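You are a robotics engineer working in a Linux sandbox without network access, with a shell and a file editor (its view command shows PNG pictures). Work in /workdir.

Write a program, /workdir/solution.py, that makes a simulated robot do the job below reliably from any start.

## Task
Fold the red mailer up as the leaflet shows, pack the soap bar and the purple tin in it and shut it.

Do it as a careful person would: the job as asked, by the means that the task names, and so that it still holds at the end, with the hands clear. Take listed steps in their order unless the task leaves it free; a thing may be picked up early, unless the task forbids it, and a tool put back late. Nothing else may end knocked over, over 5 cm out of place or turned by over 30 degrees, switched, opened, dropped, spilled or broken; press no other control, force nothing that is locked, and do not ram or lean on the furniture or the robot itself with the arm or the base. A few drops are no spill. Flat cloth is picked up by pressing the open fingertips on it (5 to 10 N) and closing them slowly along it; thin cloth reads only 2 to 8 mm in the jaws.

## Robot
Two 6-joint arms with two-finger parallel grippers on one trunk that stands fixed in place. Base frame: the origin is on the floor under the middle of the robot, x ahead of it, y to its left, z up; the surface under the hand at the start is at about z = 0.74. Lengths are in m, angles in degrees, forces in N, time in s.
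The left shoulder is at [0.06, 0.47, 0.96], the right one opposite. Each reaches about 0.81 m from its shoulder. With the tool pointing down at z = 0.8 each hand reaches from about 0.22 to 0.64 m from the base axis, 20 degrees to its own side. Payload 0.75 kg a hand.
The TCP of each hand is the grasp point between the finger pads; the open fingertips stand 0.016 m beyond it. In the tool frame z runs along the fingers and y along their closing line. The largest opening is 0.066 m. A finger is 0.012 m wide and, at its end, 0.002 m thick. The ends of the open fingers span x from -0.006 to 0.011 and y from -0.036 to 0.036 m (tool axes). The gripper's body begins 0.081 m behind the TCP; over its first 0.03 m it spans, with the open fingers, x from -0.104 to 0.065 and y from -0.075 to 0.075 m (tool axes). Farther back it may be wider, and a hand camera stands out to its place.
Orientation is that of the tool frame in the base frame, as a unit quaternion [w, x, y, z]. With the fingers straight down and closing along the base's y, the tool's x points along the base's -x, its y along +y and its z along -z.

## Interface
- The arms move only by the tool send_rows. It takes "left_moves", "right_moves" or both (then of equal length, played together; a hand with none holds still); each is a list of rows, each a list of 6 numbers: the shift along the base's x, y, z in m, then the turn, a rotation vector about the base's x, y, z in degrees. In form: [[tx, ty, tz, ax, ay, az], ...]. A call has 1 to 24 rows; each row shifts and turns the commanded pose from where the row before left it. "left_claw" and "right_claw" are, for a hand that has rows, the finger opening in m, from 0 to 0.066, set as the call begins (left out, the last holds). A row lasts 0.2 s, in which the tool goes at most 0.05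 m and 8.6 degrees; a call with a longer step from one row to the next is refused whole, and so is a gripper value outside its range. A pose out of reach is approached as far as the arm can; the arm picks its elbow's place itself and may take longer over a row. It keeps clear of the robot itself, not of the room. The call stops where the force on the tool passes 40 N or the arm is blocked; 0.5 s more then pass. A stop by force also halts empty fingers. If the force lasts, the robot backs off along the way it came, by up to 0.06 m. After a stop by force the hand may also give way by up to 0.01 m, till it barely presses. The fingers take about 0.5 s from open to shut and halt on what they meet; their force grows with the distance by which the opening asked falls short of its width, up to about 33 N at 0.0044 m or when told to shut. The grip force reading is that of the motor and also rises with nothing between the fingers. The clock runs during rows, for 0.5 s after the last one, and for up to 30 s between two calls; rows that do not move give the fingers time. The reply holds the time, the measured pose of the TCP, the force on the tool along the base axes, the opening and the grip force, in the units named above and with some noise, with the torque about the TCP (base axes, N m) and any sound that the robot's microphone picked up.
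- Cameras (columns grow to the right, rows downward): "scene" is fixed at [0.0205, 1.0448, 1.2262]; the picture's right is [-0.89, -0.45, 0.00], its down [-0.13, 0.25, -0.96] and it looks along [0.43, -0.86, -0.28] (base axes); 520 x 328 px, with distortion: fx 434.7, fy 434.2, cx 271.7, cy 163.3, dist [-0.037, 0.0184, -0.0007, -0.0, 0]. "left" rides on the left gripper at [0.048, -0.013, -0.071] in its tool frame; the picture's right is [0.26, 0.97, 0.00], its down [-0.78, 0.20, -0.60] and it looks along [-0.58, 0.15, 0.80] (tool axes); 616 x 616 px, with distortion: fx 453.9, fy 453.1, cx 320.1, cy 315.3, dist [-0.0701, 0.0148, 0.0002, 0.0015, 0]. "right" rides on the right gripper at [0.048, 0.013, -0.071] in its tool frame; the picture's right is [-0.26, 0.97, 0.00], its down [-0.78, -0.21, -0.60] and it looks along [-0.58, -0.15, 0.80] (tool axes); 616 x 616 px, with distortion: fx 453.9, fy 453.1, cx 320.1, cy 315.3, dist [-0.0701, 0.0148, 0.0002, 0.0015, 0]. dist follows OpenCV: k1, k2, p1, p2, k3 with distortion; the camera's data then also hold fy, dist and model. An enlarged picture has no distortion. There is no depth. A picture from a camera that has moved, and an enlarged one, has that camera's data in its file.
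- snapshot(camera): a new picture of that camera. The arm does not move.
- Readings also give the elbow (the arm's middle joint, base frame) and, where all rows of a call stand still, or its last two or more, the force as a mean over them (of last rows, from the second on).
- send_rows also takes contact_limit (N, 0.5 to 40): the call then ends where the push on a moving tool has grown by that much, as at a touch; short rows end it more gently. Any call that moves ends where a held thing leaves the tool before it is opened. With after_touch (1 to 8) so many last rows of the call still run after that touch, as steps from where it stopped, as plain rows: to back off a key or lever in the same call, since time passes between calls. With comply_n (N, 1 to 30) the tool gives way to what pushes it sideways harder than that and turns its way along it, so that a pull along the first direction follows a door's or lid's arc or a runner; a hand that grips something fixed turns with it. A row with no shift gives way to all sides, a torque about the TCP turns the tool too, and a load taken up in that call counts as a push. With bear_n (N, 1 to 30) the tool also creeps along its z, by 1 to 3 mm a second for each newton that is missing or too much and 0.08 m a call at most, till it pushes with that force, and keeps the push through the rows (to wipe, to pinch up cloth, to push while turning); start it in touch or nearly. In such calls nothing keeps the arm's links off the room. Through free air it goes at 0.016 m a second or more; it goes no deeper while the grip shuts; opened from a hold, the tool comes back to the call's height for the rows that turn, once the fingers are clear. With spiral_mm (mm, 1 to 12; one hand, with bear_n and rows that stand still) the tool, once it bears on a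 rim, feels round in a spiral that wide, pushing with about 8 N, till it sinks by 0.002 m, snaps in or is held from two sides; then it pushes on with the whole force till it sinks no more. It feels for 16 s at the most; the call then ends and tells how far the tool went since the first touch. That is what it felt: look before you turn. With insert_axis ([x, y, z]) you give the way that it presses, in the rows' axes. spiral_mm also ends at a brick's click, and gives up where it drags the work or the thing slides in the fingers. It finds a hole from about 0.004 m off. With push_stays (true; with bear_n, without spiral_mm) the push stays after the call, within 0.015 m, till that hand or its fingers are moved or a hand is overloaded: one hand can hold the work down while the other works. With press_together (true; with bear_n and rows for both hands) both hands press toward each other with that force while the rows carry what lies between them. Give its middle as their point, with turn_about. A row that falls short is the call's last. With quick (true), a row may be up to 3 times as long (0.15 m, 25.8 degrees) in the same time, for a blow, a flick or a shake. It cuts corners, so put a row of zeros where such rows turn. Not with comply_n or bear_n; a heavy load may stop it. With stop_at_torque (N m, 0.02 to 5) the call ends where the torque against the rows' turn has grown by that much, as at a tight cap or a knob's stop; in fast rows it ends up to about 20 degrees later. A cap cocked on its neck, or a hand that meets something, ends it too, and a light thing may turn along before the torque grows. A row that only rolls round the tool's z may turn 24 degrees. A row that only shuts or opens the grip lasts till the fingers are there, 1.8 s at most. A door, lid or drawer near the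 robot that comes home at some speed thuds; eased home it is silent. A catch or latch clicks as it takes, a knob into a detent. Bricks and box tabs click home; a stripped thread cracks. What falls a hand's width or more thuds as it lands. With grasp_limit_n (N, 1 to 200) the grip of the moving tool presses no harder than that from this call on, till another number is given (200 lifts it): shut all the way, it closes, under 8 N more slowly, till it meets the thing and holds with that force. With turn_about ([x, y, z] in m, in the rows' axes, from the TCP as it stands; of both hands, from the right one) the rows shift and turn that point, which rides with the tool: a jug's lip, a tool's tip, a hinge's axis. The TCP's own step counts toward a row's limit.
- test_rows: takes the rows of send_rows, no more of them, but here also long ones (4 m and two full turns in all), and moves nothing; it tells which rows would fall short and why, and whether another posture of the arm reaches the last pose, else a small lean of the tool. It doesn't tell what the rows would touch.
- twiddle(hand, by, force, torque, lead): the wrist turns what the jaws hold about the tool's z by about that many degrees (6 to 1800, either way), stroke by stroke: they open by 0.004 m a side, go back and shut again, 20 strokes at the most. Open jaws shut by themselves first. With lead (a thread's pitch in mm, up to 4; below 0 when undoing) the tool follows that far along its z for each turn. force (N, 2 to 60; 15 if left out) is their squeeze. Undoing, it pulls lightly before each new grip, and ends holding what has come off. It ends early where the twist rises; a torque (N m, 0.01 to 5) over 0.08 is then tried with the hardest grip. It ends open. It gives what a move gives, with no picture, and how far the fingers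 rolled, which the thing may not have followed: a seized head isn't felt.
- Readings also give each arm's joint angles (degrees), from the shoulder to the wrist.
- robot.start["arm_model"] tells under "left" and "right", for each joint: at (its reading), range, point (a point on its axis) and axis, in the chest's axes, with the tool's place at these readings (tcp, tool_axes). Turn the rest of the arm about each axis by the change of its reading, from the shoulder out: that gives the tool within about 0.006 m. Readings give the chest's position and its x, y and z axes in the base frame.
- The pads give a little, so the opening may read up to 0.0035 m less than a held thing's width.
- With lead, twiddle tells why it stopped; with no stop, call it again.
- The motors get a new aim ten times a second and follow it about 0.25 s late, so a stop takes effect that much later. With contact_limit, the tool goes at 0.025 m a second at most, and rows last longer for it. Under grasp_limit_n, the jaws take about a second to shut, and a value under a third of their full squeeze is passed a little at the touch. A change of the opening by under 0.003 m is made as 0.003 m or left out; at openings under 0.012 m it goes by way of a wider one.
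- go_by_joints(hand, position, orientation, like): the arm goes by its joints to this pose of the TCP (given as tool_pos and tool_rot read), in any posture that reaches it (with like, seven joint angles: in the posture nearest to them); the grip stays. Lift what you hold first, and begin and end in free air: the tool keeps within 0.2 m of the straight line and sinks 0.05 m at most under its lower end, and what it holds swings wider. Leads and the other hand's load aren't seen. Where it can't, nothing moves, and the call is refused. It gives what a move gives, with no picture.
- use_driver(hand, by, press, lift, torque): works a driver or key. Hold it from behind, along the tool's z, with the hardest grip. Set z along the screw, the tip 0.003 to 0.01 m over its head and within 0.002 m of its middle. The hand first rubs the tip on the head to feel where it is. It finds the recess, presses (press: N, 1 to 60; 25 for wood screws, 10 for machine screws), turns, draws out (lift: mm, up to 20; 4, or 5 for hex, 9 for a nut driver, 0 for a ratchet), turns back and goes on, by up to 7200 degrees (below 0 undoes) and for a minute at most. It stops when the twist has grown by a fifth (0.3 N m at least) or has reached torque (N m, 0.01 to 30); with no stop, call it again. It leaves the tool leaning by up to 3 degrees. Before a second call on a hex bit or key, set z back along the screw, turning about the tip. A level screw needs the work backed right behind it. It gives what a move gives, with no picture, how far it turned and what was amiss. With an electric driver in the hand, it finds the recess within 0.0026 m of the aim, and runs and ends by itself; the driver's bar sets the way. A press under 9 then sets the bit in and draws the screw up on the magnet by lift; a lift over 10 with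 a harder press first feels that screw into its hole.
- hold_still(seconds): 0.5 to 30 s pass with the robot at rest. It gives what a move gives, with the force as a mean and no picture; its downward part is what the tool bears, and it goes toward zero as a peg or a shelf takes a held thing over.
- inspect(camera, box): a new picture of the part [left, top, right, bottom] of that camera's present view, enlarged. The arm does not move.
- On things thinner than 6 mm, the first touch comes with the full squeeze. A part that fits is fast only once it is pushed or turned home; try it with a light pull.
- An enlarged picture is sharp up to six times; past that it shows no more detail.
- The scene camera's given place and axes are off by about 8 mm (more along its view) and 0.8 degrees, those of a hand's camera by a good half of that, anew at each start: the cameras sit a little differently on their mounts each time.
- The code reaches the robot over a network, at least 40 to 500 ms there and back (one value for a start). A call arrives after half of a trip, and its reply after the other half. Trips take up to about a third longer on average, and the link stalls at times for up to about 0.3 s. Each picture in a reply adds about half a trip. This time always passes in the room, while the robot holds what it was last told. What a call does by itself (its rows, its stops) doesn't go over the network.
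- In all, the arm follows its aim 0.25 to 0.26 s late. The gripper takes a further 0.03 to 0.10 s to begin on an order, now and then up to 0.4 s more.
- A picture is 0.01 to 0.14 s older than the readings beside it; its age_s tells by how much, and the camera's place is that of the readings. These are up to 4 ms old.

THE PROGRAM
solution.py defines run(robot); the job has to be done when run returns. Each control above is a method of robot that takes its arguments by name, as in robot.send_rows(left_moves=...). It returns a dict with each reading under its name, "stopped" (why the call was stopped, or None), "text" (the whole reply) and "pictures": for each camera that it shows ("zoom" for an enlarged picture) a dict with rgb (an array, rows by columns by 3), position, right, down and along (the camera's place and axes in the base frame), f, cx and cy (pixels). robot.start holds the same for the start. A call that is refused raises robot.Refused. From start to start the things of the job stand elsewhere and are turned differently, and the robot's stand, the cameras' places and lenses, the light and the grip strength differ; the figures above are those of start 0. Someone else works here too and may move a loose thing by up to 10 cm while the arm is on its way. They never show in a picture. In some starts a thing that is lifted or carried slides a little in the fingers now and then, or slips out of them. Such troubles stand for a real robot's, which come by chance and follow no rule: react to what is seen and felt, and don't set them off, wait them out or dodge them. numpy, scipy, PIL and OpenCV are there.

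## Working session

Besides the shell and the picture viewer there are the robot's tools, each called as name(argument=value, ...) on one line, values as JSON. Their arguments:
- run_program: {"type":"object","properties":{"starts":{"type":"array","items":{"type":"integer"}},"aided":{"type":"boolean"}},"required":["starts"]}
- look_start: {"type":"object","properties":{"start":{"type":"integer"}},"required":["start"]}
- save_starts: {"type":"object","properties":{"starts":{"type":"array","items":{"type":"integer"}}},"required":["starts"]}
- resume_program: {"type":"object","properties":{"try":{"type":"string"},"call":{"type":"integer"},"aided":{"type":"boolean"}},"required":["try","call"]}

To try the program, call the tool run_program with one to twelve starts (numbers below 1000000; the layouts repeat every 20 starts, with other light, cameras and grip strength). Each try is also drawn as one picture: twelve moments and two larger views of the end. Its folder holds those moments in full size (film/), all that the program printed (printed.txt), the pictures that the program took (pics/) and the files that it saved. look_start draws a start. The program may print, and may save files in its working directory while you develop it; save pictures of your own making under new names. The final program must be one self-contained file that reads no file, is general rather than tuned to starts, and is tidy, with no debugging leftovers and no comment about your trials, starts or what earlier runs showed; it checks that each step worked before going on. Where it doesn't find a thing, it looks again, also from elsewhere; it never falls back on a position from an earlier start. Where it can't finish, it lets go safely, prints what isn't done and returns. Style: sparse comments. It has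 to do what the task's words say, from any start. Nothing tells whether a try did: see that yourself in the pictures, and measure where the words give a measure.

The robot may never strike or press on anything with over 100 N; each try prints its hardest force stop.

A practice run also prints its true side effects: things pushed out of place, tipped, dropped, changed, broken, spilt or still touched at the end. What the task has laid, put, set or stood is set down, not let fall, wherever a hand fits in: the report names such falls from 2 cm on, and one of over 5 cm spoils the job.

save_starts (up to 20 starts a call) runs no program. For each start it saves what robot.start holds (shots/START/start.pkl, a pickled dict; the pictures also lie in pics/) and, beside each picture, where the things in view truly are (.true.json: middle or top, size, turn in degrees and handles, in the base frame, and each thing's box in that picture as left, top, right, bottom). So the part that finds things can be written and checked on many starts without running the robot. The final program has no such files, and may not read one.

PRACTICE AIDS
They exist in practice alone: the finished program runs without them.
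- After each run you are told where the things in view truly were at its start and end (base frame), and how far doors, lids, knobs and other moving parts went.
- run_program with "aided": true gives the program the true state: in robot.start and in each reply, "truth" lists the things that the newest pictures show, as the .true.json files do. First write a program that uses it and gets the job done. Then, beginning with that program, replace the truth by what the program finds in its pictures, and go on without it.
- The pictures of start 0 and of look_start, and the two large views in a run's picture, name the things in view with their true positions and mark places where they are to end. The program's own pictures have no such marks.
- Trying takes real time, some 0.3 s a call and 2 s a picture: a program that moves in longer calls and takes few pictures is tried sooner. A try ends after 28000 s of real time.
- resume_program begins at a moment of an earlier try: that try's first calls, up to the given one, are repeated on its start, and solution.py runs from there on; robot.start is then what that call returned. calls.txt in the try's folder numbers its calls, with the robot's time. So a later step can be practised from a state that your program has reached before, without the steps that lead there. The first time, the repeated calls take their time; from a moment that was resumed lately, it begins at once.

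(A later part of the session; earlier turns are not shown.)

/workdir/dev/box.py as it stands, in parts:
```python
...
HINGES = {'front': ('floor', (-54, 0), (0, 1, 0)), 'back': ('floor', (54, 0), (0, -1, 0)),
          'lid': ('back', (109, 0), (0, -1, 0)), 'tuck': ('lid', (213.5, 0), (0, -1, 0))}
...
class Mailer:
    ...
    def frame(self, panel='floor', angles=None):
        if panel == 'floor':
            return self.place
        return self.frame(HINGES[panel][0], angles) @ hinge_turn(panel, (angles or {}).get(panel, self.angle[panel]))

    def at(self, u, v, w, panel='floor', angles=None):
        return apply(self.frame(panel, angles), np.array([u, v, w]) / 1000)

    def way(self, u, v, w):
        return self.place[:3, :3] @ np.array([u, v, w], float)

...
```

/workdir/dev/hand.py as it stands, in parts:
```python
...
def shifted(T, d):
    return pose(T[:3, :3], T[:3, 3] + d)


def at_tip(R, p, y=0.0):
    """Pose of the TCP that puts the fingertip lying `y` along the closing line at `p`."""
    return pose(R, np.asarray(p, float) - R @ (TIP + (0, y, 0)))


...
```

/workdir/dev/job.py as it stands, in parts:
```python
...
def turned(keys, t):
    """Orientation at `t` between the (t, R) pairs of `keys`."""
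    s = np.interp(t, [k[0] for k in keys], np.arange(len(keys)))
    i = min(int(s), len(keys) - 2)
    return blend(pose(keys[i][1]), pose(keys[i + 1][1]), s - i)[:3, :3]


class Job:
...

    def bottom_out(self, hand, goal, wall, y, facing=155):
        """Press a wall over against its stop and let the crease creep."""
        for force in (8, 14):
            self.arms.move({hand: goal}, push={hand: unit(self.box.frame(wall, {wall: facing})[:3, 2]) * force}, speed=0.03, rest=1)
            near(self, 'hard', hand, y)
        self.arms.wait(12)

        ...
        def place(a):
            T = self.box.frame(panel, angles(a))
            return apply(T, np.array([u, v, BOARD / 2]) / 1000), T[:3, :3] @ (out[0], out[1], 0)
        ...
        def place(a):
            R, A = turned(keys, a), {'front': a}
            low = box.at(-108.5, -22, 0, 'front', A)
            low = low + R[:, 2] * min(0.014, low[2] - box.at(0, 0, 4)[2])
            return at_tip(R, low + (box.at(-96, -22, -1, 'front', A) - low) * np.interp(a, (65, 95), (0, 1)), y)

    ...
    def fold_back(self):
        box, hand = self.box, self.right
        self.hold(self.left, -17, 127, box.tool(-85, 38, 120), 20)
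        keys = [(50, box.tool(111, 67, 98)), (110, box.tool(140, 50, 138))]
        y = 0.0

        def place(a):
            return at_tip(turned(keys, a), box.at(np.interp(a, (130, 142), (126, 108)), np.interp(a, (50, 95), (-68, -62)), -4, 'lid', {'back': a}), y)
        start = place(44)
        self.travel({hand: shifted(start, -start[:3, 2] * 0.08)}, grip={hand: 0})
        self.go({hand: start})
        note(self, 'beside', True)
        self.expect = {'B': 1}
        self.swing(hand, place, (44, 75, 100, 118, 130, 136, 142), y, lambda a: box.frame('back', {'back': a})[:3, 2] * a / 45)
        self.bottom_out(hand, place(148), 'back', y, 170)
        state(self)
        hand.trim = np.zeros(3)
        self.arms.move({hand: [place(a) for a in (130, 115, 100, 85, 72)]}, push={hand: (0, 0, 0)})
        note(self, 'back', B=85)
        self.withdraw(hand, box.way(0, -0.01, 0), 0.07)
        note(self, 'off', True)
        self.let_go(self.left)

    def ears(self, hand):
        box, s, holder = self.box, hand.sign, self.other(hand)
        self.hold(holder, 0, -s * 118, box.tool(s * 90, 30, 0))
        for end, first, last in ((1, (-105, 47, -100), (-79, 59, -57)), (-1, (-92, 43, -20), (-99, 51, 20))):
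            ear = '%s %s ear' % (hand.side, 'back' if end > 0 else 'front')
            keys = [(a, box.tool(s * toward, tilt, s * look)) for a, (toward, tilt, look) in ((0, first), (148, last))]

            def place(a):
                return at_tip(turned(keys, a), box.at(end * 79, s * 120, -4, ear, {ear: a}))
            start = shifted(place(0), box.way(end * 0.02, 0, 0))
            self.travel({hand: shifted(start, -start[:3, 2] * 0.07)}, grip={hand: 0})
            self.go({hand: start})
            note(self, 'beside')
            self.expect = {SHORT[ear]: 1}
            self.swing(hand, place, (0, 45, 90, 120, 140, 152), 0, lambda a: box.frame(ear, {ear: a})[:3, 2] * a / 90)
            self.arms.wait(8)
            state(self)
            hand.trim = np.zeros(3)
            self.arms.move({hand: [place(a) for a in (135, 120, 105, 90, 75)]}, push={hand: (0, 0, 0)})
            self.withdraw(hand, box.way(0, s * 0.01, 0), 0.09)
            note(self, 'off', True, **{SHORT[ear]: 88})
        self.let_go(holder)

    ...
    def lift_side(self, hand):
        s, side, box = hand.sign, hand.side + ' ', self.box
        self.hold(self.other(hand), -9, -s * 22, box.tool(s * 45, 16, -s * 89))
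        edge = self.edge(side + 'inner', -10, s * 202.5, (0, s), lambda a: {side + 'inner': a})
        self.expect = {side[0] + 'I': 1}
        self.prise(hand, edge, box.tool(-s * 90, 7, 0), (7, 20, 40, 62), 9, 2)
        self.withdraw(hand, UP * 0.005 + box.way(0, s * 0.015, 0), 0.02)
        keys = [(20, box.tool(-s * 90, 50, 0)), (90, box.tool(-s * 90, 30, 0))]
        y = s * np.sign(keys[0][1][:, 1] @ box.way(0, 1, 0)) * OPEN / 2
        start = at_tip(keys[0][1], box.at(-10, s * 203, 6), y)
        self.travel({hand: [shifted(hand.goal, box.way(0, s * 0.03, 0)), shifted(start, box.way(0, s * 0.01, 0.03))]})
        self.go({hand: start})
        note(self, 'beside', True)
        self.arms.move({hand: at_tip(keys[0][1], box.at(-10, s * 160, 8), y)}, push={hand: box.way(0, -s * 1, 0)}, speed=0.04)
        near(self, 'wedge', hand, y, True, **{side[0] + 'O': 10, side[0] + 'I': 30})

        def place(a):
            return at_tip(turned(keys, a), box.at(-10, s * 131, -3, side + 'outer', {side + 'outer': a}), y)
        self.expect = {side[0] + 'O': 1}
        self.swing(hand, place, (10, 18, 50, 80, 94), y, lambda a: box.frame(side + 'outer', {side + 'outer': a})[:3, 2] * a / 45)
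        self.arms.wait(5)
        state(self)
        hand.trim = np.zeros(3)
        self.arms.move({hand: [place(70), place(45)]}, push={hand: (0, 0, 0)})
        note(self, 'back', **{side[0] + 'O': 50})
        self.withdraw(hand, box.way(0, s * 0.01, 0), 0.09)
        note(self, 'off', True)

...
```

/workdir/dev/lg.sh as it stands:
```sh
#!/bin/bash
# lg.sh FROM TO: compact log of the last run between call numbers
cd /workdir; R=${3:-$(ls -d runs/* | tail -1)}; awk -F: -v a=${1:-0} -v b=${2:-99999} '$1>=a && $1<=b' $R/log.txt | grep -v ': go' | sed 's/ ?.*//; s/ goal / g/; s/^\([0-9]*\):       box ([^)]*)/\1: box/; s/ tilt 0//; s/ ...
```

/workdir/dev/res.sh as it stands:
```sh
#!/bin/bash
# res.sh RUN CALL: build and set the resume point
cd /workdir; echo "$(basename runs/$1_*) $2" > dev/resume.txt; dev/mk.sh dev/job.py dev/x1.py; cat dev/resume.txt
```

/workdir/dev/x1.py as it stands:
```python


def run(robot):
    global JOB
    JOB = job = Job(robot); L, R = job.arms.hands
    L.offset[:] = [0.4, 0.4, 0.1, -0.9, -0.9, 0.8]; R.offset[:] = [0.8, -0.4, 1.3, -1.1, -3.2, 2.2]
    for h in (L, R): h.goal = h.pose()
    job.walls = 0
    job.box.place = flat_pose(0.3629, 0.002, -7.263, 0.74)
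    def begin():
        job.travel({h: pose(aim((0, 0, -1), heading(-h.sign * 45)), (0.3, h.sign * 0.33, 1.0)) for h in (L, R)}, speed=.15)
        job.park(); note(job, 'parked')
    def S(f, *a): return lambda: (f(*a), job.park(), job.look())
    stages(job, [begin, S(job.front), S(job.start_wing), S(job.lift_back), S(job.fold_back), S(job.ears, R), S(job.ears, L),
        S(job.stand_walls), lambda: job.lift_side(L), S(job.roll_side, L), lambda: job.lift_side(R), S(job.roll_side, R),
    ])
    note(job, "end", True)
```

```bash
cd /workdir && dev/lg.sh 150 1000 | grep -v -E "at (45|90|120|7|20|40) "
```

```text
162: beside | l (-20 129 3) e(-3 2 -0) F(-8 9 25) w0.0 | r (109 -67 49) e(-0 1 1) F(5 2 -4) w0.0 
163: box -4.2 moved (1 -2) -0.2 tilt 1 B=53 lFe=-5 rW=26
166: at 75 r (78.8 -64.9 69.3) g(78 -65 70) F (1 -1 -3) w0 box (1 -2) -0.2 tilt 3 B=75 lFe=-5 lO=2 rW=26 
168: at 100 r (47.0 -61.3 74.2) g(47 -62 73) F (1 -0 -2) w0 box (-1 -3) -0.8 B=98 lid=2 lFe=-5 rW=26 
170: at 118 r (22.0 -62.3 66.2) g(25 -62 68) F (6 3 -1) w0 box (-2 -3) -1.2 B=117 lid=2 lFe=-5 rFe=-5 rW=26 
172: at 130 r (11.0 -62.4 59.5) g(12 -62 60) F (6 2 0) w0 box (-2 -3) -1.2 B=127 lid=2 lFe=-5 rFe=-5 rW=26 
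174: at 136 r (10.3 -61.0 48.9) g(12 -62 49) F (-3 -5 4) w0 box (-2 -3) -1.2 B=134 lid=2 lFe=-5 rFe=-5 rW=26 
176: at 142 r (15.2 -59.7 42.2) g(15 -62 39) F (-2 -2 5) w0 box (-2 -3) -1.2 B=136 lid=2 lFe=-5 lBe=-2 rFe=-5 rW=26 
179: hard r (12.8 -60.0 37.7) g(11 -62 35) F (4 4 13) w0 box (-2 -3) -1.2 B=141 lid=2 lFe=-5 lBe=-8 rFe=-5 rBe=-7 rW=26 
181: hard r (10.6 -60.0 35.4) g(11 -62 35) F (3 4 16) w0 box (-2 -3) -1.2 B=145 lid=2 lFe=-5 lBe=-17 rFe=-5 rBe=-17 rW=26 
183: box -5.2 moved (-2 -3) -1.2 B=152 lFe=-5 lBe=-50 rFe=-5 rBe=-49 rW=19
184: back | l (-19 128 3) e(-2 1 -0) F(-7 8 28) w0.0 | r (80 -67 64) e(-2 -2 -4) F(1 1 1) w0.0 
185: box -5.2 moved (-2 -3) -1.2 B=91 lFe=-5 lBe=-24 rBe=-23 rW=20
187: off | l (-19 128 3) e(-2 1 -0) F(-7 8 28) w0.0 | r (116 -126 100) e(1 2 -1) F(-1 -0 -2) w0.0 
188: box -5.2 moved (-2 -3) -1.2 F=78 B=91 lFe=-5 lBe=-24 rBe=-23 rW=20
194: box -5.0 moved (-2 -3) -1.0 lFe=-5 rFe=-5 rBe=-23 rW=20
194: ==== checkpoint after stage 4
201: beside | l (-2 119 1) e(-2 1 -0) F(-5 7 25) w0.0 | r (78 -120 26) e(-1 -0 -0) F(-3 -2 2) w0.0 
202: box -5.2 moved (0 0) -0.2 B=91 lFe=-5 lBe=-24 rBe=-22 rW=20
210: at 140 r (26.3 -59.7 26.3) g(27 -61 26) F (-2 -3 2) w0 B=79 lFe=-5 lBe=-24 rFe=-5 rBe=135 rW=20 
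212: at 152 r (32.2 -55.6 27.1) g(32 -56 26) F (-3 -2 2) w0 B=77 lFe=-5 lBe=-24 rFe=-5 rBe=144 rW=20 
215: box -5.5 moved (1 0) -0.5 B=77 lFe=-5 lBe=-24 rFe=-5 rBe=146 rW=20
218: off | l (-2 119 1) e(-2 1 0) F(-6 8 25) w0.0 | r (24 -181 77) e(-0 1 -1) F(3 0 -2) w0.0 
219: box -5.0 moved (1 0) 0.0 lFe=-5 lBe=-24 rFe=-5 rBe=86 rW=20
223: beside | l (-2 119 1) e(-2 1 0) F(-5 6 25) w0.0 | r (-85 -119 25) e(-0 1 0) F(-2 -1 2) w0.0 
224: box -5.2 moved (1 0) -0.2 F=78 lFe=-5 lBe=-24 rFe=-5 rBe=86
232: at 140 r (-33.7 -60.4 31.3) g(-33 -61 32) F (-2 -3 4) w0 box (16 1) 5.7 F=109 lFe=-5 lBe=-23 rFe=11 rBe=86 rO=-2 
234: at 152 r (-38.1 -54.7 30.9) g(-39 -56 31) F (-2 -3 2) w0 box (16 1) 5.6 F=106 B=78 lFe=-5 lBe=-23 rFe=10 rBe=86 
237: box 0.6 moved (16 1) 5.6 F=106 B=78 lFe=-5 lBe=-23 rFe=10 rBe=86
240: off | l (0 119 1) e(0 1 0) F(-2 5 24) w0.0 | r (-21 -174 95) e(-1 -0 -0) F(2 1 -3) w0.0 
241: box 0.9 moved (16 1) 5.9 F=85 B=78 lFe=-5 lBe=-23 rFe=12
246: box 1.0 moved (15 2) 6.0 lFe=-5 rFe=12 rW=20
246: ==== checkpoint after stage 5
255: beside | l (84 120 25) e(-0 0 -0) F(-4 2 1) w0.0 | r (-3 -121 2) e(-3 -3 -0) F(-3 -4 26) w0.0 
256: box 1.3 moved (0 -0) 0.3 B=78 lBe=-23 rFe=12 rBe=86 rW=20
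264: at 140 l (31.1 60.2 30.9) g(33 61 31) F (-4 3 2) w0 B=76 lFe=-5 lBe=137 rFe=12 rBe=86 
266: at 152 l (36.5 54.7 30.5) g(38 56 30) F (-3 3 2) w0 B=74 lFe=-5 lBe=148 rFe=12 rBe=86 
269: box 1.3 moved (0 -0) 0.3 B=74 lFe=-5 lBe=150 rFe=12 rBe=86
272: off | l (31 182 85) e(0 -1 0) F(3 -1 -2) w0.0 | r (-3 -121 2) e(-3 -3 0) F(-3 -5 25) w0.0 
273: box 1.3 moved (-0 0) 0.3 F=85 lBe=89 rFe=12 rBe=86 rW=20
276: beside | l (-82 121 26) e(-0 1 0) F(-2 2 1) w0.0 | r (-3 -121 2) e(-3 -3 0) F(-4 -2 24) w0.0 
277: box 1.3 moved (-0 0) 0.3 F=85 lFe=-5 lBe=89 rFe=12 rBe=86 rW=20
285: at 140 l (-28.3 60.8 28.4) g(-30 61 29) F (-1 2 2) w0 F=76 B=74 lFe=135 lBe=89 rFe=12 rBe=86 
287: at 152 l (-34.8 54.6 28.3) g(-35 56 28) F (2 0 1) w0 F=74 B=74 lFe=148 lBe=89 rFe=12 rBe=86 
290: box 1.0 moved (0 -0) -0.0 F=74 B=74 lFe=151 lBe=89 rFe=12 rBe=86
293: off | l (-17 173 90) e(-0 -1 -1) F(4 -2 -3) w0.0 | r (-3 -121 2) e(-3 -3 0) F(-4 -3 24) w0.0 
294: box 1.0 moved (0 -0) 0.0 lFe=89 lBe=89 rFe=12 rBe=86 rW=20
299: box 1.0 moved (-0 -1) 0.0 lFe=89 rFe=12 rW=20
299: ==== checkpoint after stage 6
309: beside | l (-19 128 3) e(-2 1 -0) F(-7 8 24) w0.0 | r (-83 -32 37) e(1 -2 -1) F(-1 -3 1) w0.0 
310: box 1.0 moved (0 -1) -0.0 F=74 B=74 lFe=89 lBe=89 rFe=12 rBe=86
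312: at 85 r (-60.5 -30.5 48.4) g(-63 -30 48) F (-3 -3 0) w0 box (0 -1) -0.0 F=87 B=74 lFe=89 lBe=89 rFe=12 rBe=86 
314: at 95 r (-54.7 -30.5 48.7) g(-54 -30 49) F (-4 -2 1) w0 box (0 -1) 0.2 F=92 B=74 lFe=89 lBe=89 rFe=12 rBe=86 
317: back | l (-19 128 3) e(-2 1 -0) F(-7 8 24) w0.0 | r (-76 -30 45) e(-1 0 1) F(2 4 -1) w0.0 
318: box 1.0 moved (1 -1) -0.0 F=85 B=74 lFe=89 lBe=89 rFe=12 rBe=86
326: astride | l (-19 127 3) e(-2 0 -0) F(-7 8 24) w0.0 | r (83 -97 118) e(1 1 6) F(-1 1 -2) w66.1 
327: box 1.0 moved (1 -1) -0.0 F=85 lFe=89 lBe=89 rBe=86 rW=20
331: bent r (58.1 -95.3 124.1) g(55 -96 116) F (-4 0 8) w2 box (1 -1) 0.0 lid=2 lFe=89 lBe=89 rBe=86 rW=-22 
335: eased r (61.5 -97.4 122.8) g(60 -98 115) F (4 2 0) w2 box (1 -1) 0.0 lFe=89 lBe=89 rBe=86 
337: off | l (-18 127 3) e(-1 0 -0) F(-6 8 24) w0.0 | r (61 -146 130) e(-0 -1 -0) F(3 1 -3) w24.9 
338: box 1.2 moved (1 -1) 0.2 F=85 lFe=89 lBe=89 rBe=86
344: box 1.0 moved (0 -0) 0.0 lFe=89 rFe=12
344: ==== checkpoint after stage 7
354: over | l (-10 176 10) e(0 1 -1) F(-2 2 1) w66.1 | r (-12 -25 3) e(-3 -3 0) F(-6 -8 27) w0.0 
355: box 1.2 moved (0 1) 0.2 F=85 B=87 lFe=89 lBe=89 rFe=12 rBe=86
358: down l (-12.6 210.3 -2.2) g(-10 208 -2) F (-2 4 21) w66 box (0 1) 0.2 F=85 B=87 lFe=89 lBe=89 rFe=12 rBe=86 
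360: in l (-11.2 203.0 -1.8) g(-10 201 -3) F (-3 13 16) w66 box (0 1) 0.2 F=85 B=87 lFe=89 lBe=89 rFe=12 rBe=86 
368: at 62 l (-10.3 173.8 41.9) g(-10 173 42) F (-1 7 3) w66 box (1 1) 0.2 F=85 B=87 lFe=89 lBe=89 lT=14 lI=50 rFe=12 rBe=86 
371: box 1.2 moved (1 1) 0.2 F=85 B=87 lFe=89 lBe=89 lT=13 lI=52 rFe=12 rBe=86
372: off | l (-9 146 52) e(1 2 -1) F(2 -2 -3) w66.1 | r (-12 -25 3) e(-3 -3 -0) F(-7 -10 26) w0.0 
373: box 1.2 moved (1 1) 0.2 F=85 B=87 lFe=89 lBe=89 lO=8 lT=8 lI=41 rFe=12 rBe=86
377: beside | l (-9 182 31) e(1 -0 0) F(-3 2 2) w66.1 | r (-12 -25 3) e(-3 -3 -0) F(-8 -9 25) w0.0 
378: box 1.2 moved (1 1) 0.2 F=85 B=87 lFe=89 lBe=89 lI=26 rFe=12 rBe=86
381: wedge l (-9.3 160.8 7.5) g(-10 160 8) F (-2 2 2) w66 box (1 1) 0.4 F=85 B=87 lFe=89 lBe=89 lO=4 lT=2 lI=28 rFe=12 rBe=86 
384: at 18 l (-8.7 133.3 9.9) g(-10 130 10) F (-0 3 -2) w66 box (1 1) 0.4 F=85 B=87 lFe=89 lBe=89 lO=21 lT=2 lI=26 rFe=12 rBe=86 
386: at 50 l (-9.4 119.6 31.4) g(-10 119 31) F (1 1 -5) w66 box (1 1) 0.4 F=85 B=87 lFe=89 lBe=89 lO=48 lI=26 rFe=12 rBe=86 
388: at 80 l (-10.0 100.7 43.4) g(-10 100 43) F (-3 4 2) w66 box (1 1) 0.4 F=85 B=87 lFe=89 lBe=89 lO=77 lI=26 rFe=12 rBe=86 
390: at 94 l (-10.0 89.6 45.1) g(-10 90 44) F (-2 4 1) w66 box (1 1) 0.4 F=85 B=87 lFe=90 lBe=90 lO=90 lI=26 rFe=12 rBe=86 
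393: box 1.4 moved (1 2) 0.4 F=85 B=87 lFe=90 lBe=90 lO=90 lI=26 rFe=12 rBe=86
394: back | l (-11 97 51) e(-1 -0 -0) F(1 -1 2) w66.1 | r (-11 -24 3) e(-2 -2 0) F(-6 -9 26) w0.0 
395: box 1.4 moved (1 2) 0.4 F=85 B=87 lFe=89 lBe=89 lO=50 lI=26 rFe=12 rBe=86
397: off | l (-10 167 117) e(0 -2 0) F(2 -2 -2) w66.1 | r (-11 -24 3) e(-2 -2 0) F(-5 -8 27) w0.0 
398: box 1.4 moved (1 2) 0.4 F=85 B=87 lFe=89 lBe=89 lI=26 rFe=12 rBe=86
399: ==== checkpoint after stage 8
403: open | l (-9 153 37) e(-1 -0 1) F(2 -2 -3) w36.1 | r (-11 -24 3) e(-2 -2 0) F(-6 -9 26) w0.0 
404: box 1.4 moved (1 2) 0.4 F=85 B=87 lFe=89 lBe=89 lO=50 lI=26 rFe=12 rBe=86
407: roll 0.5 l (-7.5 123.7 49.2) g(-8 123 49) F (-3 2 2) w43 box (1 2) 0.2 F=85 B=87 lFe=89 lBe=89 lO=68 lI=26 rFe=12 rBe=86 
409: roll 1.0 l (-8.4 90.7 53.7) g(-8 91 54) F (-1 2 -2) w40 box (1 2) 0.2 F=85 B=87 lFe=90 lBe=90 lO=90 lT=6 lI=32 rFe=12 rBe=86 
412: roll 1.5 l (-7.8 87.9 52.1) g(-8 86 52) F (0 4 0) w40 box (1 2) 0.2 F=85 B=87 lFe=90 lBe=90 lO=90 lT=12 lI=42 rFe=12 rBe=86 
414: roll 2.0 l (-7.4 83.5 49.6) g(-8 83 50) F (-2 4 1) w36 box (1 2) 0.2 F=85 B=87 lFe=90 lBe=90 lO=90 lT=27 lI=49 rFe=12 rBe=86 
417: roll 2.5 l (-7.4 81.7 48.6) g(-8 81 46) F (-1 2 2) w32 box (1 2) 0.2 F=85 B=87 lFe=90 lBe=90 lO=90 lT=41 lI=50 rFe=12 rBe=86 
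419: roll 3.0 l (-7.2 80.5 46.2) g(-8 81 43) F (-1 3 2) w27 box (1 2) -0.0 F=85 B=87 lFe=91 lBe=91 lO=90 lT=58 lI=66 rFe=12 rBe=86 
425: alone l (-6.4 78.3 48.1) g(-8 81 43) F (-1 1 2) w28 box (2 -0) 0.2 F=85 B=87 lFe=90 lBe=90 lO=90 lT=48 lI=52 rBe=86 
427: roll 3.5 l (-7.0 76.8 42.2) g(-8 79 40) F (0 0 2) w27 box (2 -0) 0.2 F=85 B=87 lFe=90 lBe=90 lO=90 lT=66 lI=57 rFe=12 rBe=86 
429: roll 4.0 l (-9.7 77.2 32.8) g(-8 78 36) F (-2 2 4) w27 box (2 -0) 0.2 F=85 B=87 lFe=89 lBe=89 lO=88 lT=84 lI=62 rFe=12 rBe=86 
432: roll 4.5 l (-9.5 76.4 28.2) g(-8 77 30) F (-2 2 4) w27 box (2 -0) 0.2 F=85 B=87 lFe=89 lBe=89 lO=88 lT=88 lI=61 rFe=12 rBe=86 
434: roll 5.0 l (-8.3 77.2 24.2) g(-8 77 24) F (-2 2 3) w27 box (2 2) -0.1 F=85 B=87 lFe=89 lBe=89 lO=88 lT=91 lI=60 rFe=12 rBe=86 
437: roll 6.0 l (-8.3 76.5 12.6) g(-8 75 14) F (-1 3 2) w32 box (2 4) -0.4 F=85 B=87 lFe=89 lBe=89 lO=89 lT=94 lI=60 rFe=12 rBe=86 
439: pinch l (-9.0 80.2 13.0) g(-8 79 14) F (-1 2 2) w23 box (2 4) 0.1 F=85 B=87 lFe=89 lBe=89 lO=89 lT=90 lI=73 rFe=12 rBe=86 
442: pinch l (-8.1 83.2 13.6) g(-8 82 14) F (-0 -0 0) w15 box (3 2) -0.4 F=85 B=87 lFe=89 lBe=89 lO=89 lT=73 lI=100 rFe=12 rBe=86 
445: pinch l (-8.6 85.0 12.8) g(-8 84 14) F (-1 1 -1) w11 box (2 3) -0.4 F=85 B=87 lFe=90 lBe=90 lO=90 lT=70 lI=107 rFe=12 rBe=86 
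447: pinch l (-8.2 84.7 13.2) g(-8 85 14) F (2 -3 -2) w8 box (3 2) -0.1 F=85 B=87 lFe=90 lBe=90 lO=90 lT=70 lI=110 rFe=12 rBe=86 
450: ease 8 l (-9.1 85.1 7.4) g(-8 85 11) F (1 -0 15) w9 box (3 2) 0.2 F=85 B=88 lFe=90 lBe=90 lO=90 lT=80 lI=100 rFe=12 rBe=86 ['heard: click, click'] 
453: open l (-5.8 83.3 9.1) g(-8 85 11) F (0 -1 -2) w25 box (-1 -0) -0.1 F=88 B=88 lFe=90 lBe=90 lO=90 lT=80 lI=99 rFe=12 rBe=86 
455: off | l (-27 87 79) e(-1 2 -2) F(2 -3 -2) w24.9 
456: box 0.9 moved (-1 -0) -0.1 F=88 B=88 lFe=90 lBe=90 lO=90 lT=80 lI=99 rBe=86
459: box 1.0 moved (-1 0) 0.0 lFe=90 lO=90 lT=80 lI=99 rFe=12
459: ==== checkpoint after stage 9
468: over | l (-9 24 2) e(-0 2 -0) F(-6 9 26) w0.0 | r (-10 -176 11) e(-0 0 -1) F(1 2 -2) w66.1 
469: box 1.0 moved (-0 0) -0.0 F=88 B=88 lFe=90 lBe=90 lO=90 lT=80 lI=99 rFe=12 rBe=86
472: down r (-12.1 -211.5 -1.3) g(-10 -208 -1) F (-6 -4 20) w66 F=88 B=88 lFe=90 lBe=90 lO=90 lT=80 lI=99 rFe=12 rBe=86 
474: in r (-10.4 -203.9 -1.1) g(-10 -201 -2) F (-4 -14 16) w66 F=88 B=88 lFe=90 lBe=90 lO=90 lT=80 lI=99 rFe=12 rBe=86 
482: at 62 r (-9.3 -175.1 40.3) g(-10 -173 43) F (-1 -8 3) w66 F=88 B=88 lFe=90 lBe=90 lO=90 lT=80 lI=99 rFe=12 rBe=86 rT=14 rI=49 
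485: box 1.0 moved (0 -0) -0.0 F=88 B=88 lFe=90 lBe=90 lO=90 lT=80 lI=99 rFe=12 rBe=86 rT=14 rI=50
486: off | l (-9 24 2) e(0 2 -0) F(-5 7 24) w0.0 | r (-9 -146 54) e(1 -2 -0) F(3 2 -2) w66.1 
487: box 1.0 moved (0 -0) -0.0 F=88 B=88 lFe=90 lBe=90 lO=90 lT=80 lI=99 rFe=12 rBe=86 rI=24
494: beside | l (-9 24 2) e(0 2 -0) F(-4 7 26) w0.0 | r (-10 -182 30) e(0 0 -1) F(-0 -0 -2) w66.1 
495: box 0.9 moved (0 -0) -0.1 F=88 B=88 lFe=90 lBe=90 lO=90 lT=80 lI=99 rFe=12 rBe=86 rI=24
498: wedge r (-8.8 -161.0 7.9) g(-10 -160 8) F (-2 -2 1) w66 F=88 B=88 lFe=90 lBe=90 lO=90 lT=80 lI=99 rFe=12 rBe=86 rO=3 rT=4 rI=29 
501: at 18 r (-0.3 -148.7 2.9) g(-10 -130 10) F (-1 -18 -6) w66 box (3 1) 1.2 F=88 B=88 lFe=90 lBe=90 lO=90 lT=80 lI=99 rFe=12 rBe=86 rO=3 rT=11 rI=30 
  File "solution.py", line 799, in lift_side
    self.swing(hand, place, (10, 18, 50, 80, 94), y, lambda a: box.frame(side + 'outer', {side + 'outer': a})[:3, 2] * a / 45)
```

```bash
cd /workdir && dev/lg.sh 223 232; dev/lg.sh 276 286; dev/lg.sh 201 210
```

```text
223: beside | l (-2 119 1) e(-2 1 0) F(-5 6 25) w0.0 | r (-85 -119 25) e(-0 1 0) F(-2 -1 2) w0.0 
224: box -5.2 moved (1 0) -0.2 F=78 lFe=-5 lBe=-24 rFe=-5 rBe=86
226: at 45 r (-41.5 -114.1 29.2) g(-39 -114 30) F (-4 -3 2) w0 box (1 -0) -0.1 F=96 lFe=-5 lBe=-24 rFe=29 rBe=86 
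228: at 90 r (-27.5 -89.8 31.7) g(-25 -90 34) F (-4 -4 2) w0 box (16 1) 5.9 F=104 lFe=-5 lBe=-23 rFe=19 rBe=86 rO=-3 
230: at 120 r (-27.4 -70.6 32.7) g(-27 -72 33) F (-3 -3 2) w0 box (16 1) 5.7 F=111 lFe=-5 lBe=-23 rFe=11 rBe=86 rO=-2 
232: at 140 r (-33.7 -60.4 31.3) g(-33 -61 32) F (-2 -3 4) w0 box (16 1) 5.7 F=109 lFe=-5 lBe=-23 rFe=11 rBe=86 rO=-2 
  File "solution.py", line 799, in lift_side
    self.swing(hand, place, (10, 18, 50, 80, 94), y, lambda a: box.frame(side + 'outer', {side + 'outer': a})[:3, 2] * a / 45)
276: beside | l (-82 121 26) e(-0 1 0) F(-2 2 1) w0.0 | r (-3 -121 2) e(-3 -3 0) F(-4 -2 24) w0.0 
277: box 1.3 moved (-0 0) 0.3 F=85 lFe=-5 lBe=89 rFe=12 rBe=86 rW=20
279: at 45 l (-37.2 114.4 26.6) g(-35 114 28) F (-3 3 2) w0 F=95 lFe=38 lBe=89 rFe=12 rBe=86 rW=20 
281: at 90 l (-21.0 89.4 28.6) g(-21 90 30) F (-3 3 1) w0 F=92 lFe=86 lBe=89 rFe=12 rBe=86 
283: at 120 l (-22.9 71.9 28.7) g(-23 72 29) F (-1 3 2) w0 F=78 B=74 lFe=116 lBe=89 rFe=12 rBe=86 
285: at 140 l (-28.3 60.8 28.4) g(-30 61 29) F (-1 2 2) w0 F=76 B=74 lFe=135 lBe=89 rFe=12 rBe=86 
  File "solution.py", line 799, in lift_side
    self.swing(hand, place, (10, 18, 50, 80, 94), y, lambda a: box.frame(side + 'outer', {side + 'outer': a})[:3, 2] * a / 45)
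201: beside | l (-2 119 1) e(-2 1 -0) F(-5 7 25) w0.0 | r (78 -120 26) e(-1 -0 -0) F(-3 -2 2) w0.0 
202: box -5.2 moved (0 0) -0.2 B=91 lFe=-5 lBe=-24 rBe=-22 rW=20
204: at 45 r (33.6 -114.5 25.9) g(33 -114 26) F (3 0 -3) w0 lFe=-5 lBe=-24 rFe=-5 rBe=39 rW=20 
206: at 90 r (16.9 -91.0 27.7) g(18 -90 26) F (1 0 0) w0 B=92 lFe=-5 lBe=-24 rFe=-5 rBe=88 rW=20 
208: at 120 r (18.1 -72.4 25.9) g(20 -72 26) F (-2 -3 2) w0 B=84 lFe=-5 lBe=-24 rFe=-5 rBe=115 rW=20 
210: at 140 r (26.3 -59.7 26.3) g(27 -61 26) F (-2 -3 2) w0 B=79 lFe=-5 lBe=-24 rFe=-5 rBe=135 rW=20 
  File "solution.py", line 799, in lift_side
    self.swing(hand, place, (10, 18, 50, 80, 94), y, lambda a: box.frame(side + 'outer', {side + 'outer': a})[:3, 2] * a / 45)
```

```bash
cd /workdir && python3 - <<'E'
s=open('dev/job.py').read()
s=s.replace("self.bottom_out(hand, place(148), 'back', y, 170)","self.bottom_out(hand, place(147), 'back', y, 170, (6, 10))")
s=s.replace("y, facing=155):","y, facing=155, forces=(8, 14)):").replace("for force in (8, 14):","for force in forces:")
s=s.replace("""                return at_tip(turned(keys, a), box.at(end * 79, s * 120, -4, ear, {ear: a}))
""","""                # Bearing low and rising keeps the wall from leaning in, which would jam the ear on the floor.
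                angles = {ear: a, HINGES[ear][0]: np.interp(a, (0, 70), (80, 70))}
                return at_tip(turned(keys, a), box.at(end * np.interp(a, (60, 120), (72, 77)), s * 123, -4, ear, angles))
""")
s=s.replace("start = shifted(place(0), box.way(end * 0.02, 0, 0))","start = shifted(place(0), box.way(end * 0.028, 0, 0.003))")
s=s.replace("""            return at_tip(turned(keys, a), box.at(-10, s * 131, -3, side + 'outer', {side + 'outer': a}), y)
""","""            return at_tip(turned(keys, a), box.at(-10, s * 163, -1, side + 'inner', {side + 'outer': a, side + 'top': 4, side + 'inner': 29}), y)
""")
s=s.replace("(10, 18, 50, 80, 94), y, lambda a: box.frame(side + 'outer'","(2, 18, 50, 80, 94), y, lambda a: box.frame(side + 'outer'")
open('dev/job.py','w').write(s)
E
python3 dev/dry.py dev/job.py dev/x1.py 5 2>&1 | cut -c1-160 | sed -n '1,14p;42,52p'; dev/res.sh 039 149
```

```text
beside           l box 13 f+1-lT@0.8; r box 24 f+1-rBe@1.0 | q [25, 43, 98, 69, 49, -118]
at 45            l box 13 f+1-lT@0.2; r box 2 f+1-rBe@1.0; r table 24 cam-@1.0 | q [30, 37, 114, 93, 43, -125]
at 90            l box 13 f+1-lT@0.3; r box -0 f+1-rBe@1.0; r table 24 cam-@0.3 | q [35, 36, 118, 112, 41, -125]
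at 120           l box 13 f+1-lT@0.5; r box -4 f-1-rBe@1.0; r table 23 cam-@1.0 | q [38, 37, 117, 124, 40, -123]
at 140           l box 13 f+1-lT@0.5; r box -7 f-1-rBe@1.0; r table 19 cam-@1.0 | q [40, 39, 116, 132, 39, -121]
at 152           l box 13 f+1-lT@1.0; r box -8 f-1-rBe@1.0; r table 16 rail-@1.0 | q [40, 40, 115, 134, 38, -120]
off              l box 13 f+1-lT@0.1; r box 1 f-1-rBe@0.1; r table 21 cam-@0.1 | q [21, 23, 128, 92, 47, -121]
beside           l box 13 f+1-lT@0.1; r box 17 f-1-rFe@1.0; r plat 19 cam-p@0.9 | q [49, 26, 135, 125, 29, -80]
at 45            l box 13 f+1-lT@0.2; r box -0 f+1-rFe@1.0; r table 29 rail-@0.5 | q [40, 30, 126, 106, 33, -59]
at 90            l box 13 f+1-lT@0.5; r box 1 f+1-rFe@0.5 | q [40, 32, 120, 100, 35, -44]
at 120           l box 13 f+1-lT@0.5; r box -4 f+1-rFe@1.0 | q [42, 34, 117, 101, 36, -37]
at 140           l box 13 f+1-lT@1.0; r box -7 f+1-rFe@1.0; r table 25 rail-@1.0 | q [43, 35, 116, 103, 36, -35]
at 152           l box 13 f+1-lT@1.0; r box -8 f+1-rFe@1.0; r table 21 rail-@1.0 | q [44, 36, 116, 105, 37, -34]
off              l box 13 f+1-lT@0.1; r box 1 f+1-rFe@0.1; r table 27 rail-@0.1 | q [29, 15, 132, 84, 40, -39]
at 40            l box -2 f+1-lI@0.5; r box 10 rail-lid@0.5 | q [42, 30, 101, 8, 45, 29]
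at 62            l box -2 f+1-lI@0.5; r box 10 rail-lid@0.5 | q [44, 30, 98, 8, 48, 31]
off              l box 25 f-1-lFe@1.0; r box 10 rail-lid@1.0 | q [43, 29, 99, 8, 48, 31]
beside           l box 10 f+1-lt2@0.9; r box 10 rail-lid@0.1 | q [20, 34, 117, 78, 50, -53]
wedge            l box 9 f+1-lI@1.0; r box 10 rail-lid@0.3 | q [26, 35, 115, 81, 47, -49]
at 18            l box -0 f+1-lI@1.0; r box 10 rail-lid@0.5 | q [27, 32, 115, 79, 47, -45]
at 50            l box -1 f+1-lI@0.7; r box 10 rail-lid@0.3 | q [34, 26, 110, 63, 42, -22]
at 80            l box -1 f+1-lI@0.7; r box 10 rail-lid@0.3; hands 16 f-1-cam@1.0 | q [42, 27, 101, 43, 41, 3]
at 94            l box -1 f+1-lI@1.0; r box 10 rail-lid@0.5; hands -4 f-1-cam@1.0 | q [45, 29, 96, 37, 41, 12]
back             l box -0 f+1-lI@0.2; r box 10 rail-lid@0.2; hands 10 f-1-cam@0.2 | q [33, 27, 111, 66, 42, -26]
off              l box 15 f+1-lI@0.1; r box 10 rail-lid@0.1 | q [22, 15, 115, 55, 53, -21]
039_start1 149
```

```bash
cd /workdir && sed -i 's/(90, box.tool(-s \* 90, 30, 0))\]/(90, box.tool(-s * 90, 48, 0))]/' dev/job.py && python3 dev/dry.py dev/job.py dev/x1.py 8 2>&1 | cut -c1-160 | grep -E "^(at 80|at 94|at 50|back|open|roll 0.5|roll 1.0)"; dev/res.sh 039 149
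```

```text
at 50            l box -0 f+1-lI@1.0; r box 10 rail-lid@0.3 | q [31, 28, 113, 75, 46, -35]
at 80            l box -1 f+1-lI@1.0; r box 10 rail-lid@0.3 | q [36, 28, 108, 72, 44, -27]
at 94            l box -1 f+1-lI@1.0; r box 10 rail-lid@0.5; hands 12 f-1-cam@1.0 | q [38, 29, 106, 72, 42, -25]
back             l box -0 f+1-lI@0.2; r box 10 rail-lid@0.2; hands 25 f-1-cam@0.2 | q [30, 28, 113, 75, 46, -37]
open             l box 9 f-1-lI@1.0; r box 10 rail-lid@0.1 | q [24, 34, 115, 79, 47, -49]
roll 0.5         l box -1 f-1-lI@1.0; l table 18 rail-@1.0; r box 10 rail-lid@0.3 | q [24, 40, 114, 93, 60, -61]
roll 1.0         l box -2 f-1-lI@0.3; l table 21 rail-@0.3; r box 10 rail-lid@0.3 | q [29, 39, 112, 95, 56, -57]
open             l box 4 f-1-F@1.0 | q
at 50            l box 10 rail-lid@0.3; r box -0 f-1-rI@1.0 | q [38, 21, 125, 99, 33, -44]
at 80            l box 10 rail-lid@0.3; r box -1 f-1-rI@1.0 | q [42, 22, 119, 92, 29, -32]
at 94            l box 10 rail-lid@0.5; r box -1 f-1-rI@1.0; hands 12 cam-f+1@1.0 | q [44, 24, 115, 90, 28, -28]
back             l box 10 rail-lid@0.2; r box -0 f-1-rI@0.2; hands 25 cam-f+1@0.2 | q [37, 22, 126, 100, 33, -46]
open             l box 10 rail-lid@0.1; r box 9 f+1-rI@1.0 | q [32, 28, 131, 109, 39, -63]
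roll 0.5         l box 10 rail-lid@0.3; r box -1 f+1-rI@1.0; r table 18 rail-@1.0 | q [31, 35, 129, 121, 56, -76]
roll 1.0         l box 10 rail-lid@0.3; r box -2 f+1-rI@0.3; r table 21 rail-@0.3 | q [36, 35, 125, 123, 50, -71]
open             r box 4 f+1-F@1.0 | q
039_start1 149
```

resume_program(try="runs/039_start1", call=149, aided=true)

```text
start 1: the program ran to its end; ended at 656 s after 434 calls; force stops 0; side effects: gift box right side is still touched; gift box right inner is still touched; gift box front is still touched; picture: runs/041_start1/film.png
truly, at the start (base frame, m): red mailer middle [0.363, 0.002, 0.741], turned -97.0 degrees; soap bar middle [0.655, 0.265, 0.749], turned -63.0 degrees; red mailer inside top [0.367, 0.001, 0.743], turned -97.0 degrees; purple tin middle [0.62, -0.215, 0.749], turned 115.0 degrees; red mailer right outer wall middle [0.348, -0.113, 0.741], turned to -0.0 degrees (shut 90.0, open 0.0); red mailer right wall top middle [0.345, -0.144, 0.741], turned to 0.0 degrees (shut 90.0, open 0.0); red mailer right front ear middle [0.27, -0.096, 0.741], turned to -0.0 degrees (shut 90.0, open 0.0); red mailer right inner wall middle [0.341, -0.174, 0.741], turned to 0.0 degrees (shut 90.0, open 0.0); red mailer right back ear middle [0.429, -0.116, 0.741], turned to 0.0 degrees (shut 90.0, open 0.0); red mailer front wall middle [0.282, 0.012, 0.741], turned to 0.0 degrees (shut 90.0, open 0.0); red mailer back wall middle [0.444, -0.008, 0.741], turned to -0.0 degrees (shut 90.0, open 0.0); red mailer right lid wing middle [0.512, -0.115, 0.741], turned to 0.0 degrees (shut 90.0, open 0.0); red mailer lid middle [0.523, -0.018, 0.741], turned to -0.0 degrees (shut 90.0, open 0.0); red mailer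 left outer wall middle [0.378, 0.117, 0.741], turned to -0.0 degrees (shut 90.0, open 0.0); red mailer left front ear middle [0.297, 0.12, 0.741], turned to -0.0 degrees (shut 90.0, open 0.0); red mailer left back ear middle [0.456, 0.1, 0.741], turned to 0.0 degrees (shut 90.0, open 0.0)
truly, at the end (base frame, m): red mailer middle [0.249, -0.252, 0.89], turned 1.0 degrees; soap bar middle [0.655, 0.265, 0.749], turned -63.0 degrees; purple tin middle [0.62, -0.215, 0.749], turned 115.0 degrees; red mailer right front ear middle [0.334, -0.274, 0.924], turned to 89.5 degrees (shut 90.0, open 0.0); red mailer right outer wall middle [0.337, -0.243, 0.917], turned to 89.6 degrees (shut 90.0, open 0.0); red mailer right inner wall middle [0.33, -0.243, 0.919], turned to 100.0 degrees (shut 90.0, open 0.0); red mailer right wall top middle [0.333, -0.236, 0.944], turned to 80.4 degrees (shut 90.0, open 0.0); red mailer front wall middle [0.249, -0.297, 0.931], turned to 88.8 degrees (shut 90.0, open 0.0); red mailer right lid wing middle [0.344, -0.168, 0.98], turned to -0.3 degrees (shut 90.0, open 0.0); red mailer back wall middle [0.248, -0.192, 0.902], turned to 88.8 degrees (shut 90.0, open 0.0); red mailer lid middle [0.247, -0.169, 0.979], turned to 0.2 degrees (shut 90.0, open 0.0); red mailer left inner wall middle [0.167, -0.245, 0.917], turned to 98.2 degrees (shut 90.0, open 0.0); red mailer left front ear middle [0.164, -0.276, 0.923], turned to 89.5 degrees (shut 90.0, open 0.0); red mailer left wall top middle [0.163, -0.238, 0.943], turned to 81.0 degrees (shut 90.0, open 0.0); red mailer left outer wall middle [0.16, -0.246, 0.916], turned to 89.5 degrees (shut 90.0, open 0.0); red mailer left back ear middle [0.163, -0.216, 0.907], turned to 89.5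 degrees (shut 90.0, open 0.0)
truly, parts that move: red mailer right outer wall turns from 90 (shut) to 0 (open) degrees: -0 at the start, -1.9 to 90.5 on the way, 89.6 at the end; red mailer right wall top turns from 90 (shut) to 0 (open) degrees: 0 at the start, -0.2 to 98.3 on the way, 80.4 at the end; red mailer right front ear turns from 90 (shut) to 0 (open) degrees: -0 at the start, -5 to 158 on the way, 89.5 at the end; red mailer right inner wall turns from 90 (shut) to 0 (open) degrees: 0 at the start, 0 to 107.4 on the way, 100 at the end; red mailer right back ear turns from 90 (shut) to 0 (open) degrees: 0 at the start, -28.8 to 152.1 on the way, 89.5 at the end; red mailer front wall turns from 90 (shut) to 0 (open) degrees: 0 at the start, 0 to 95.6 on the way, 88.8 at the end; red mailer back wall turns from 90 (shut) to 0 (open) degrees: -0 at the start, -0 to 148.5 on the way, 88.8 at the end; red mailer right lid wing turns from 90 (shut) to 0 (open) degrees: 0 at the start, -23.5 to 26.7 on the way, -0.3 at the end
```

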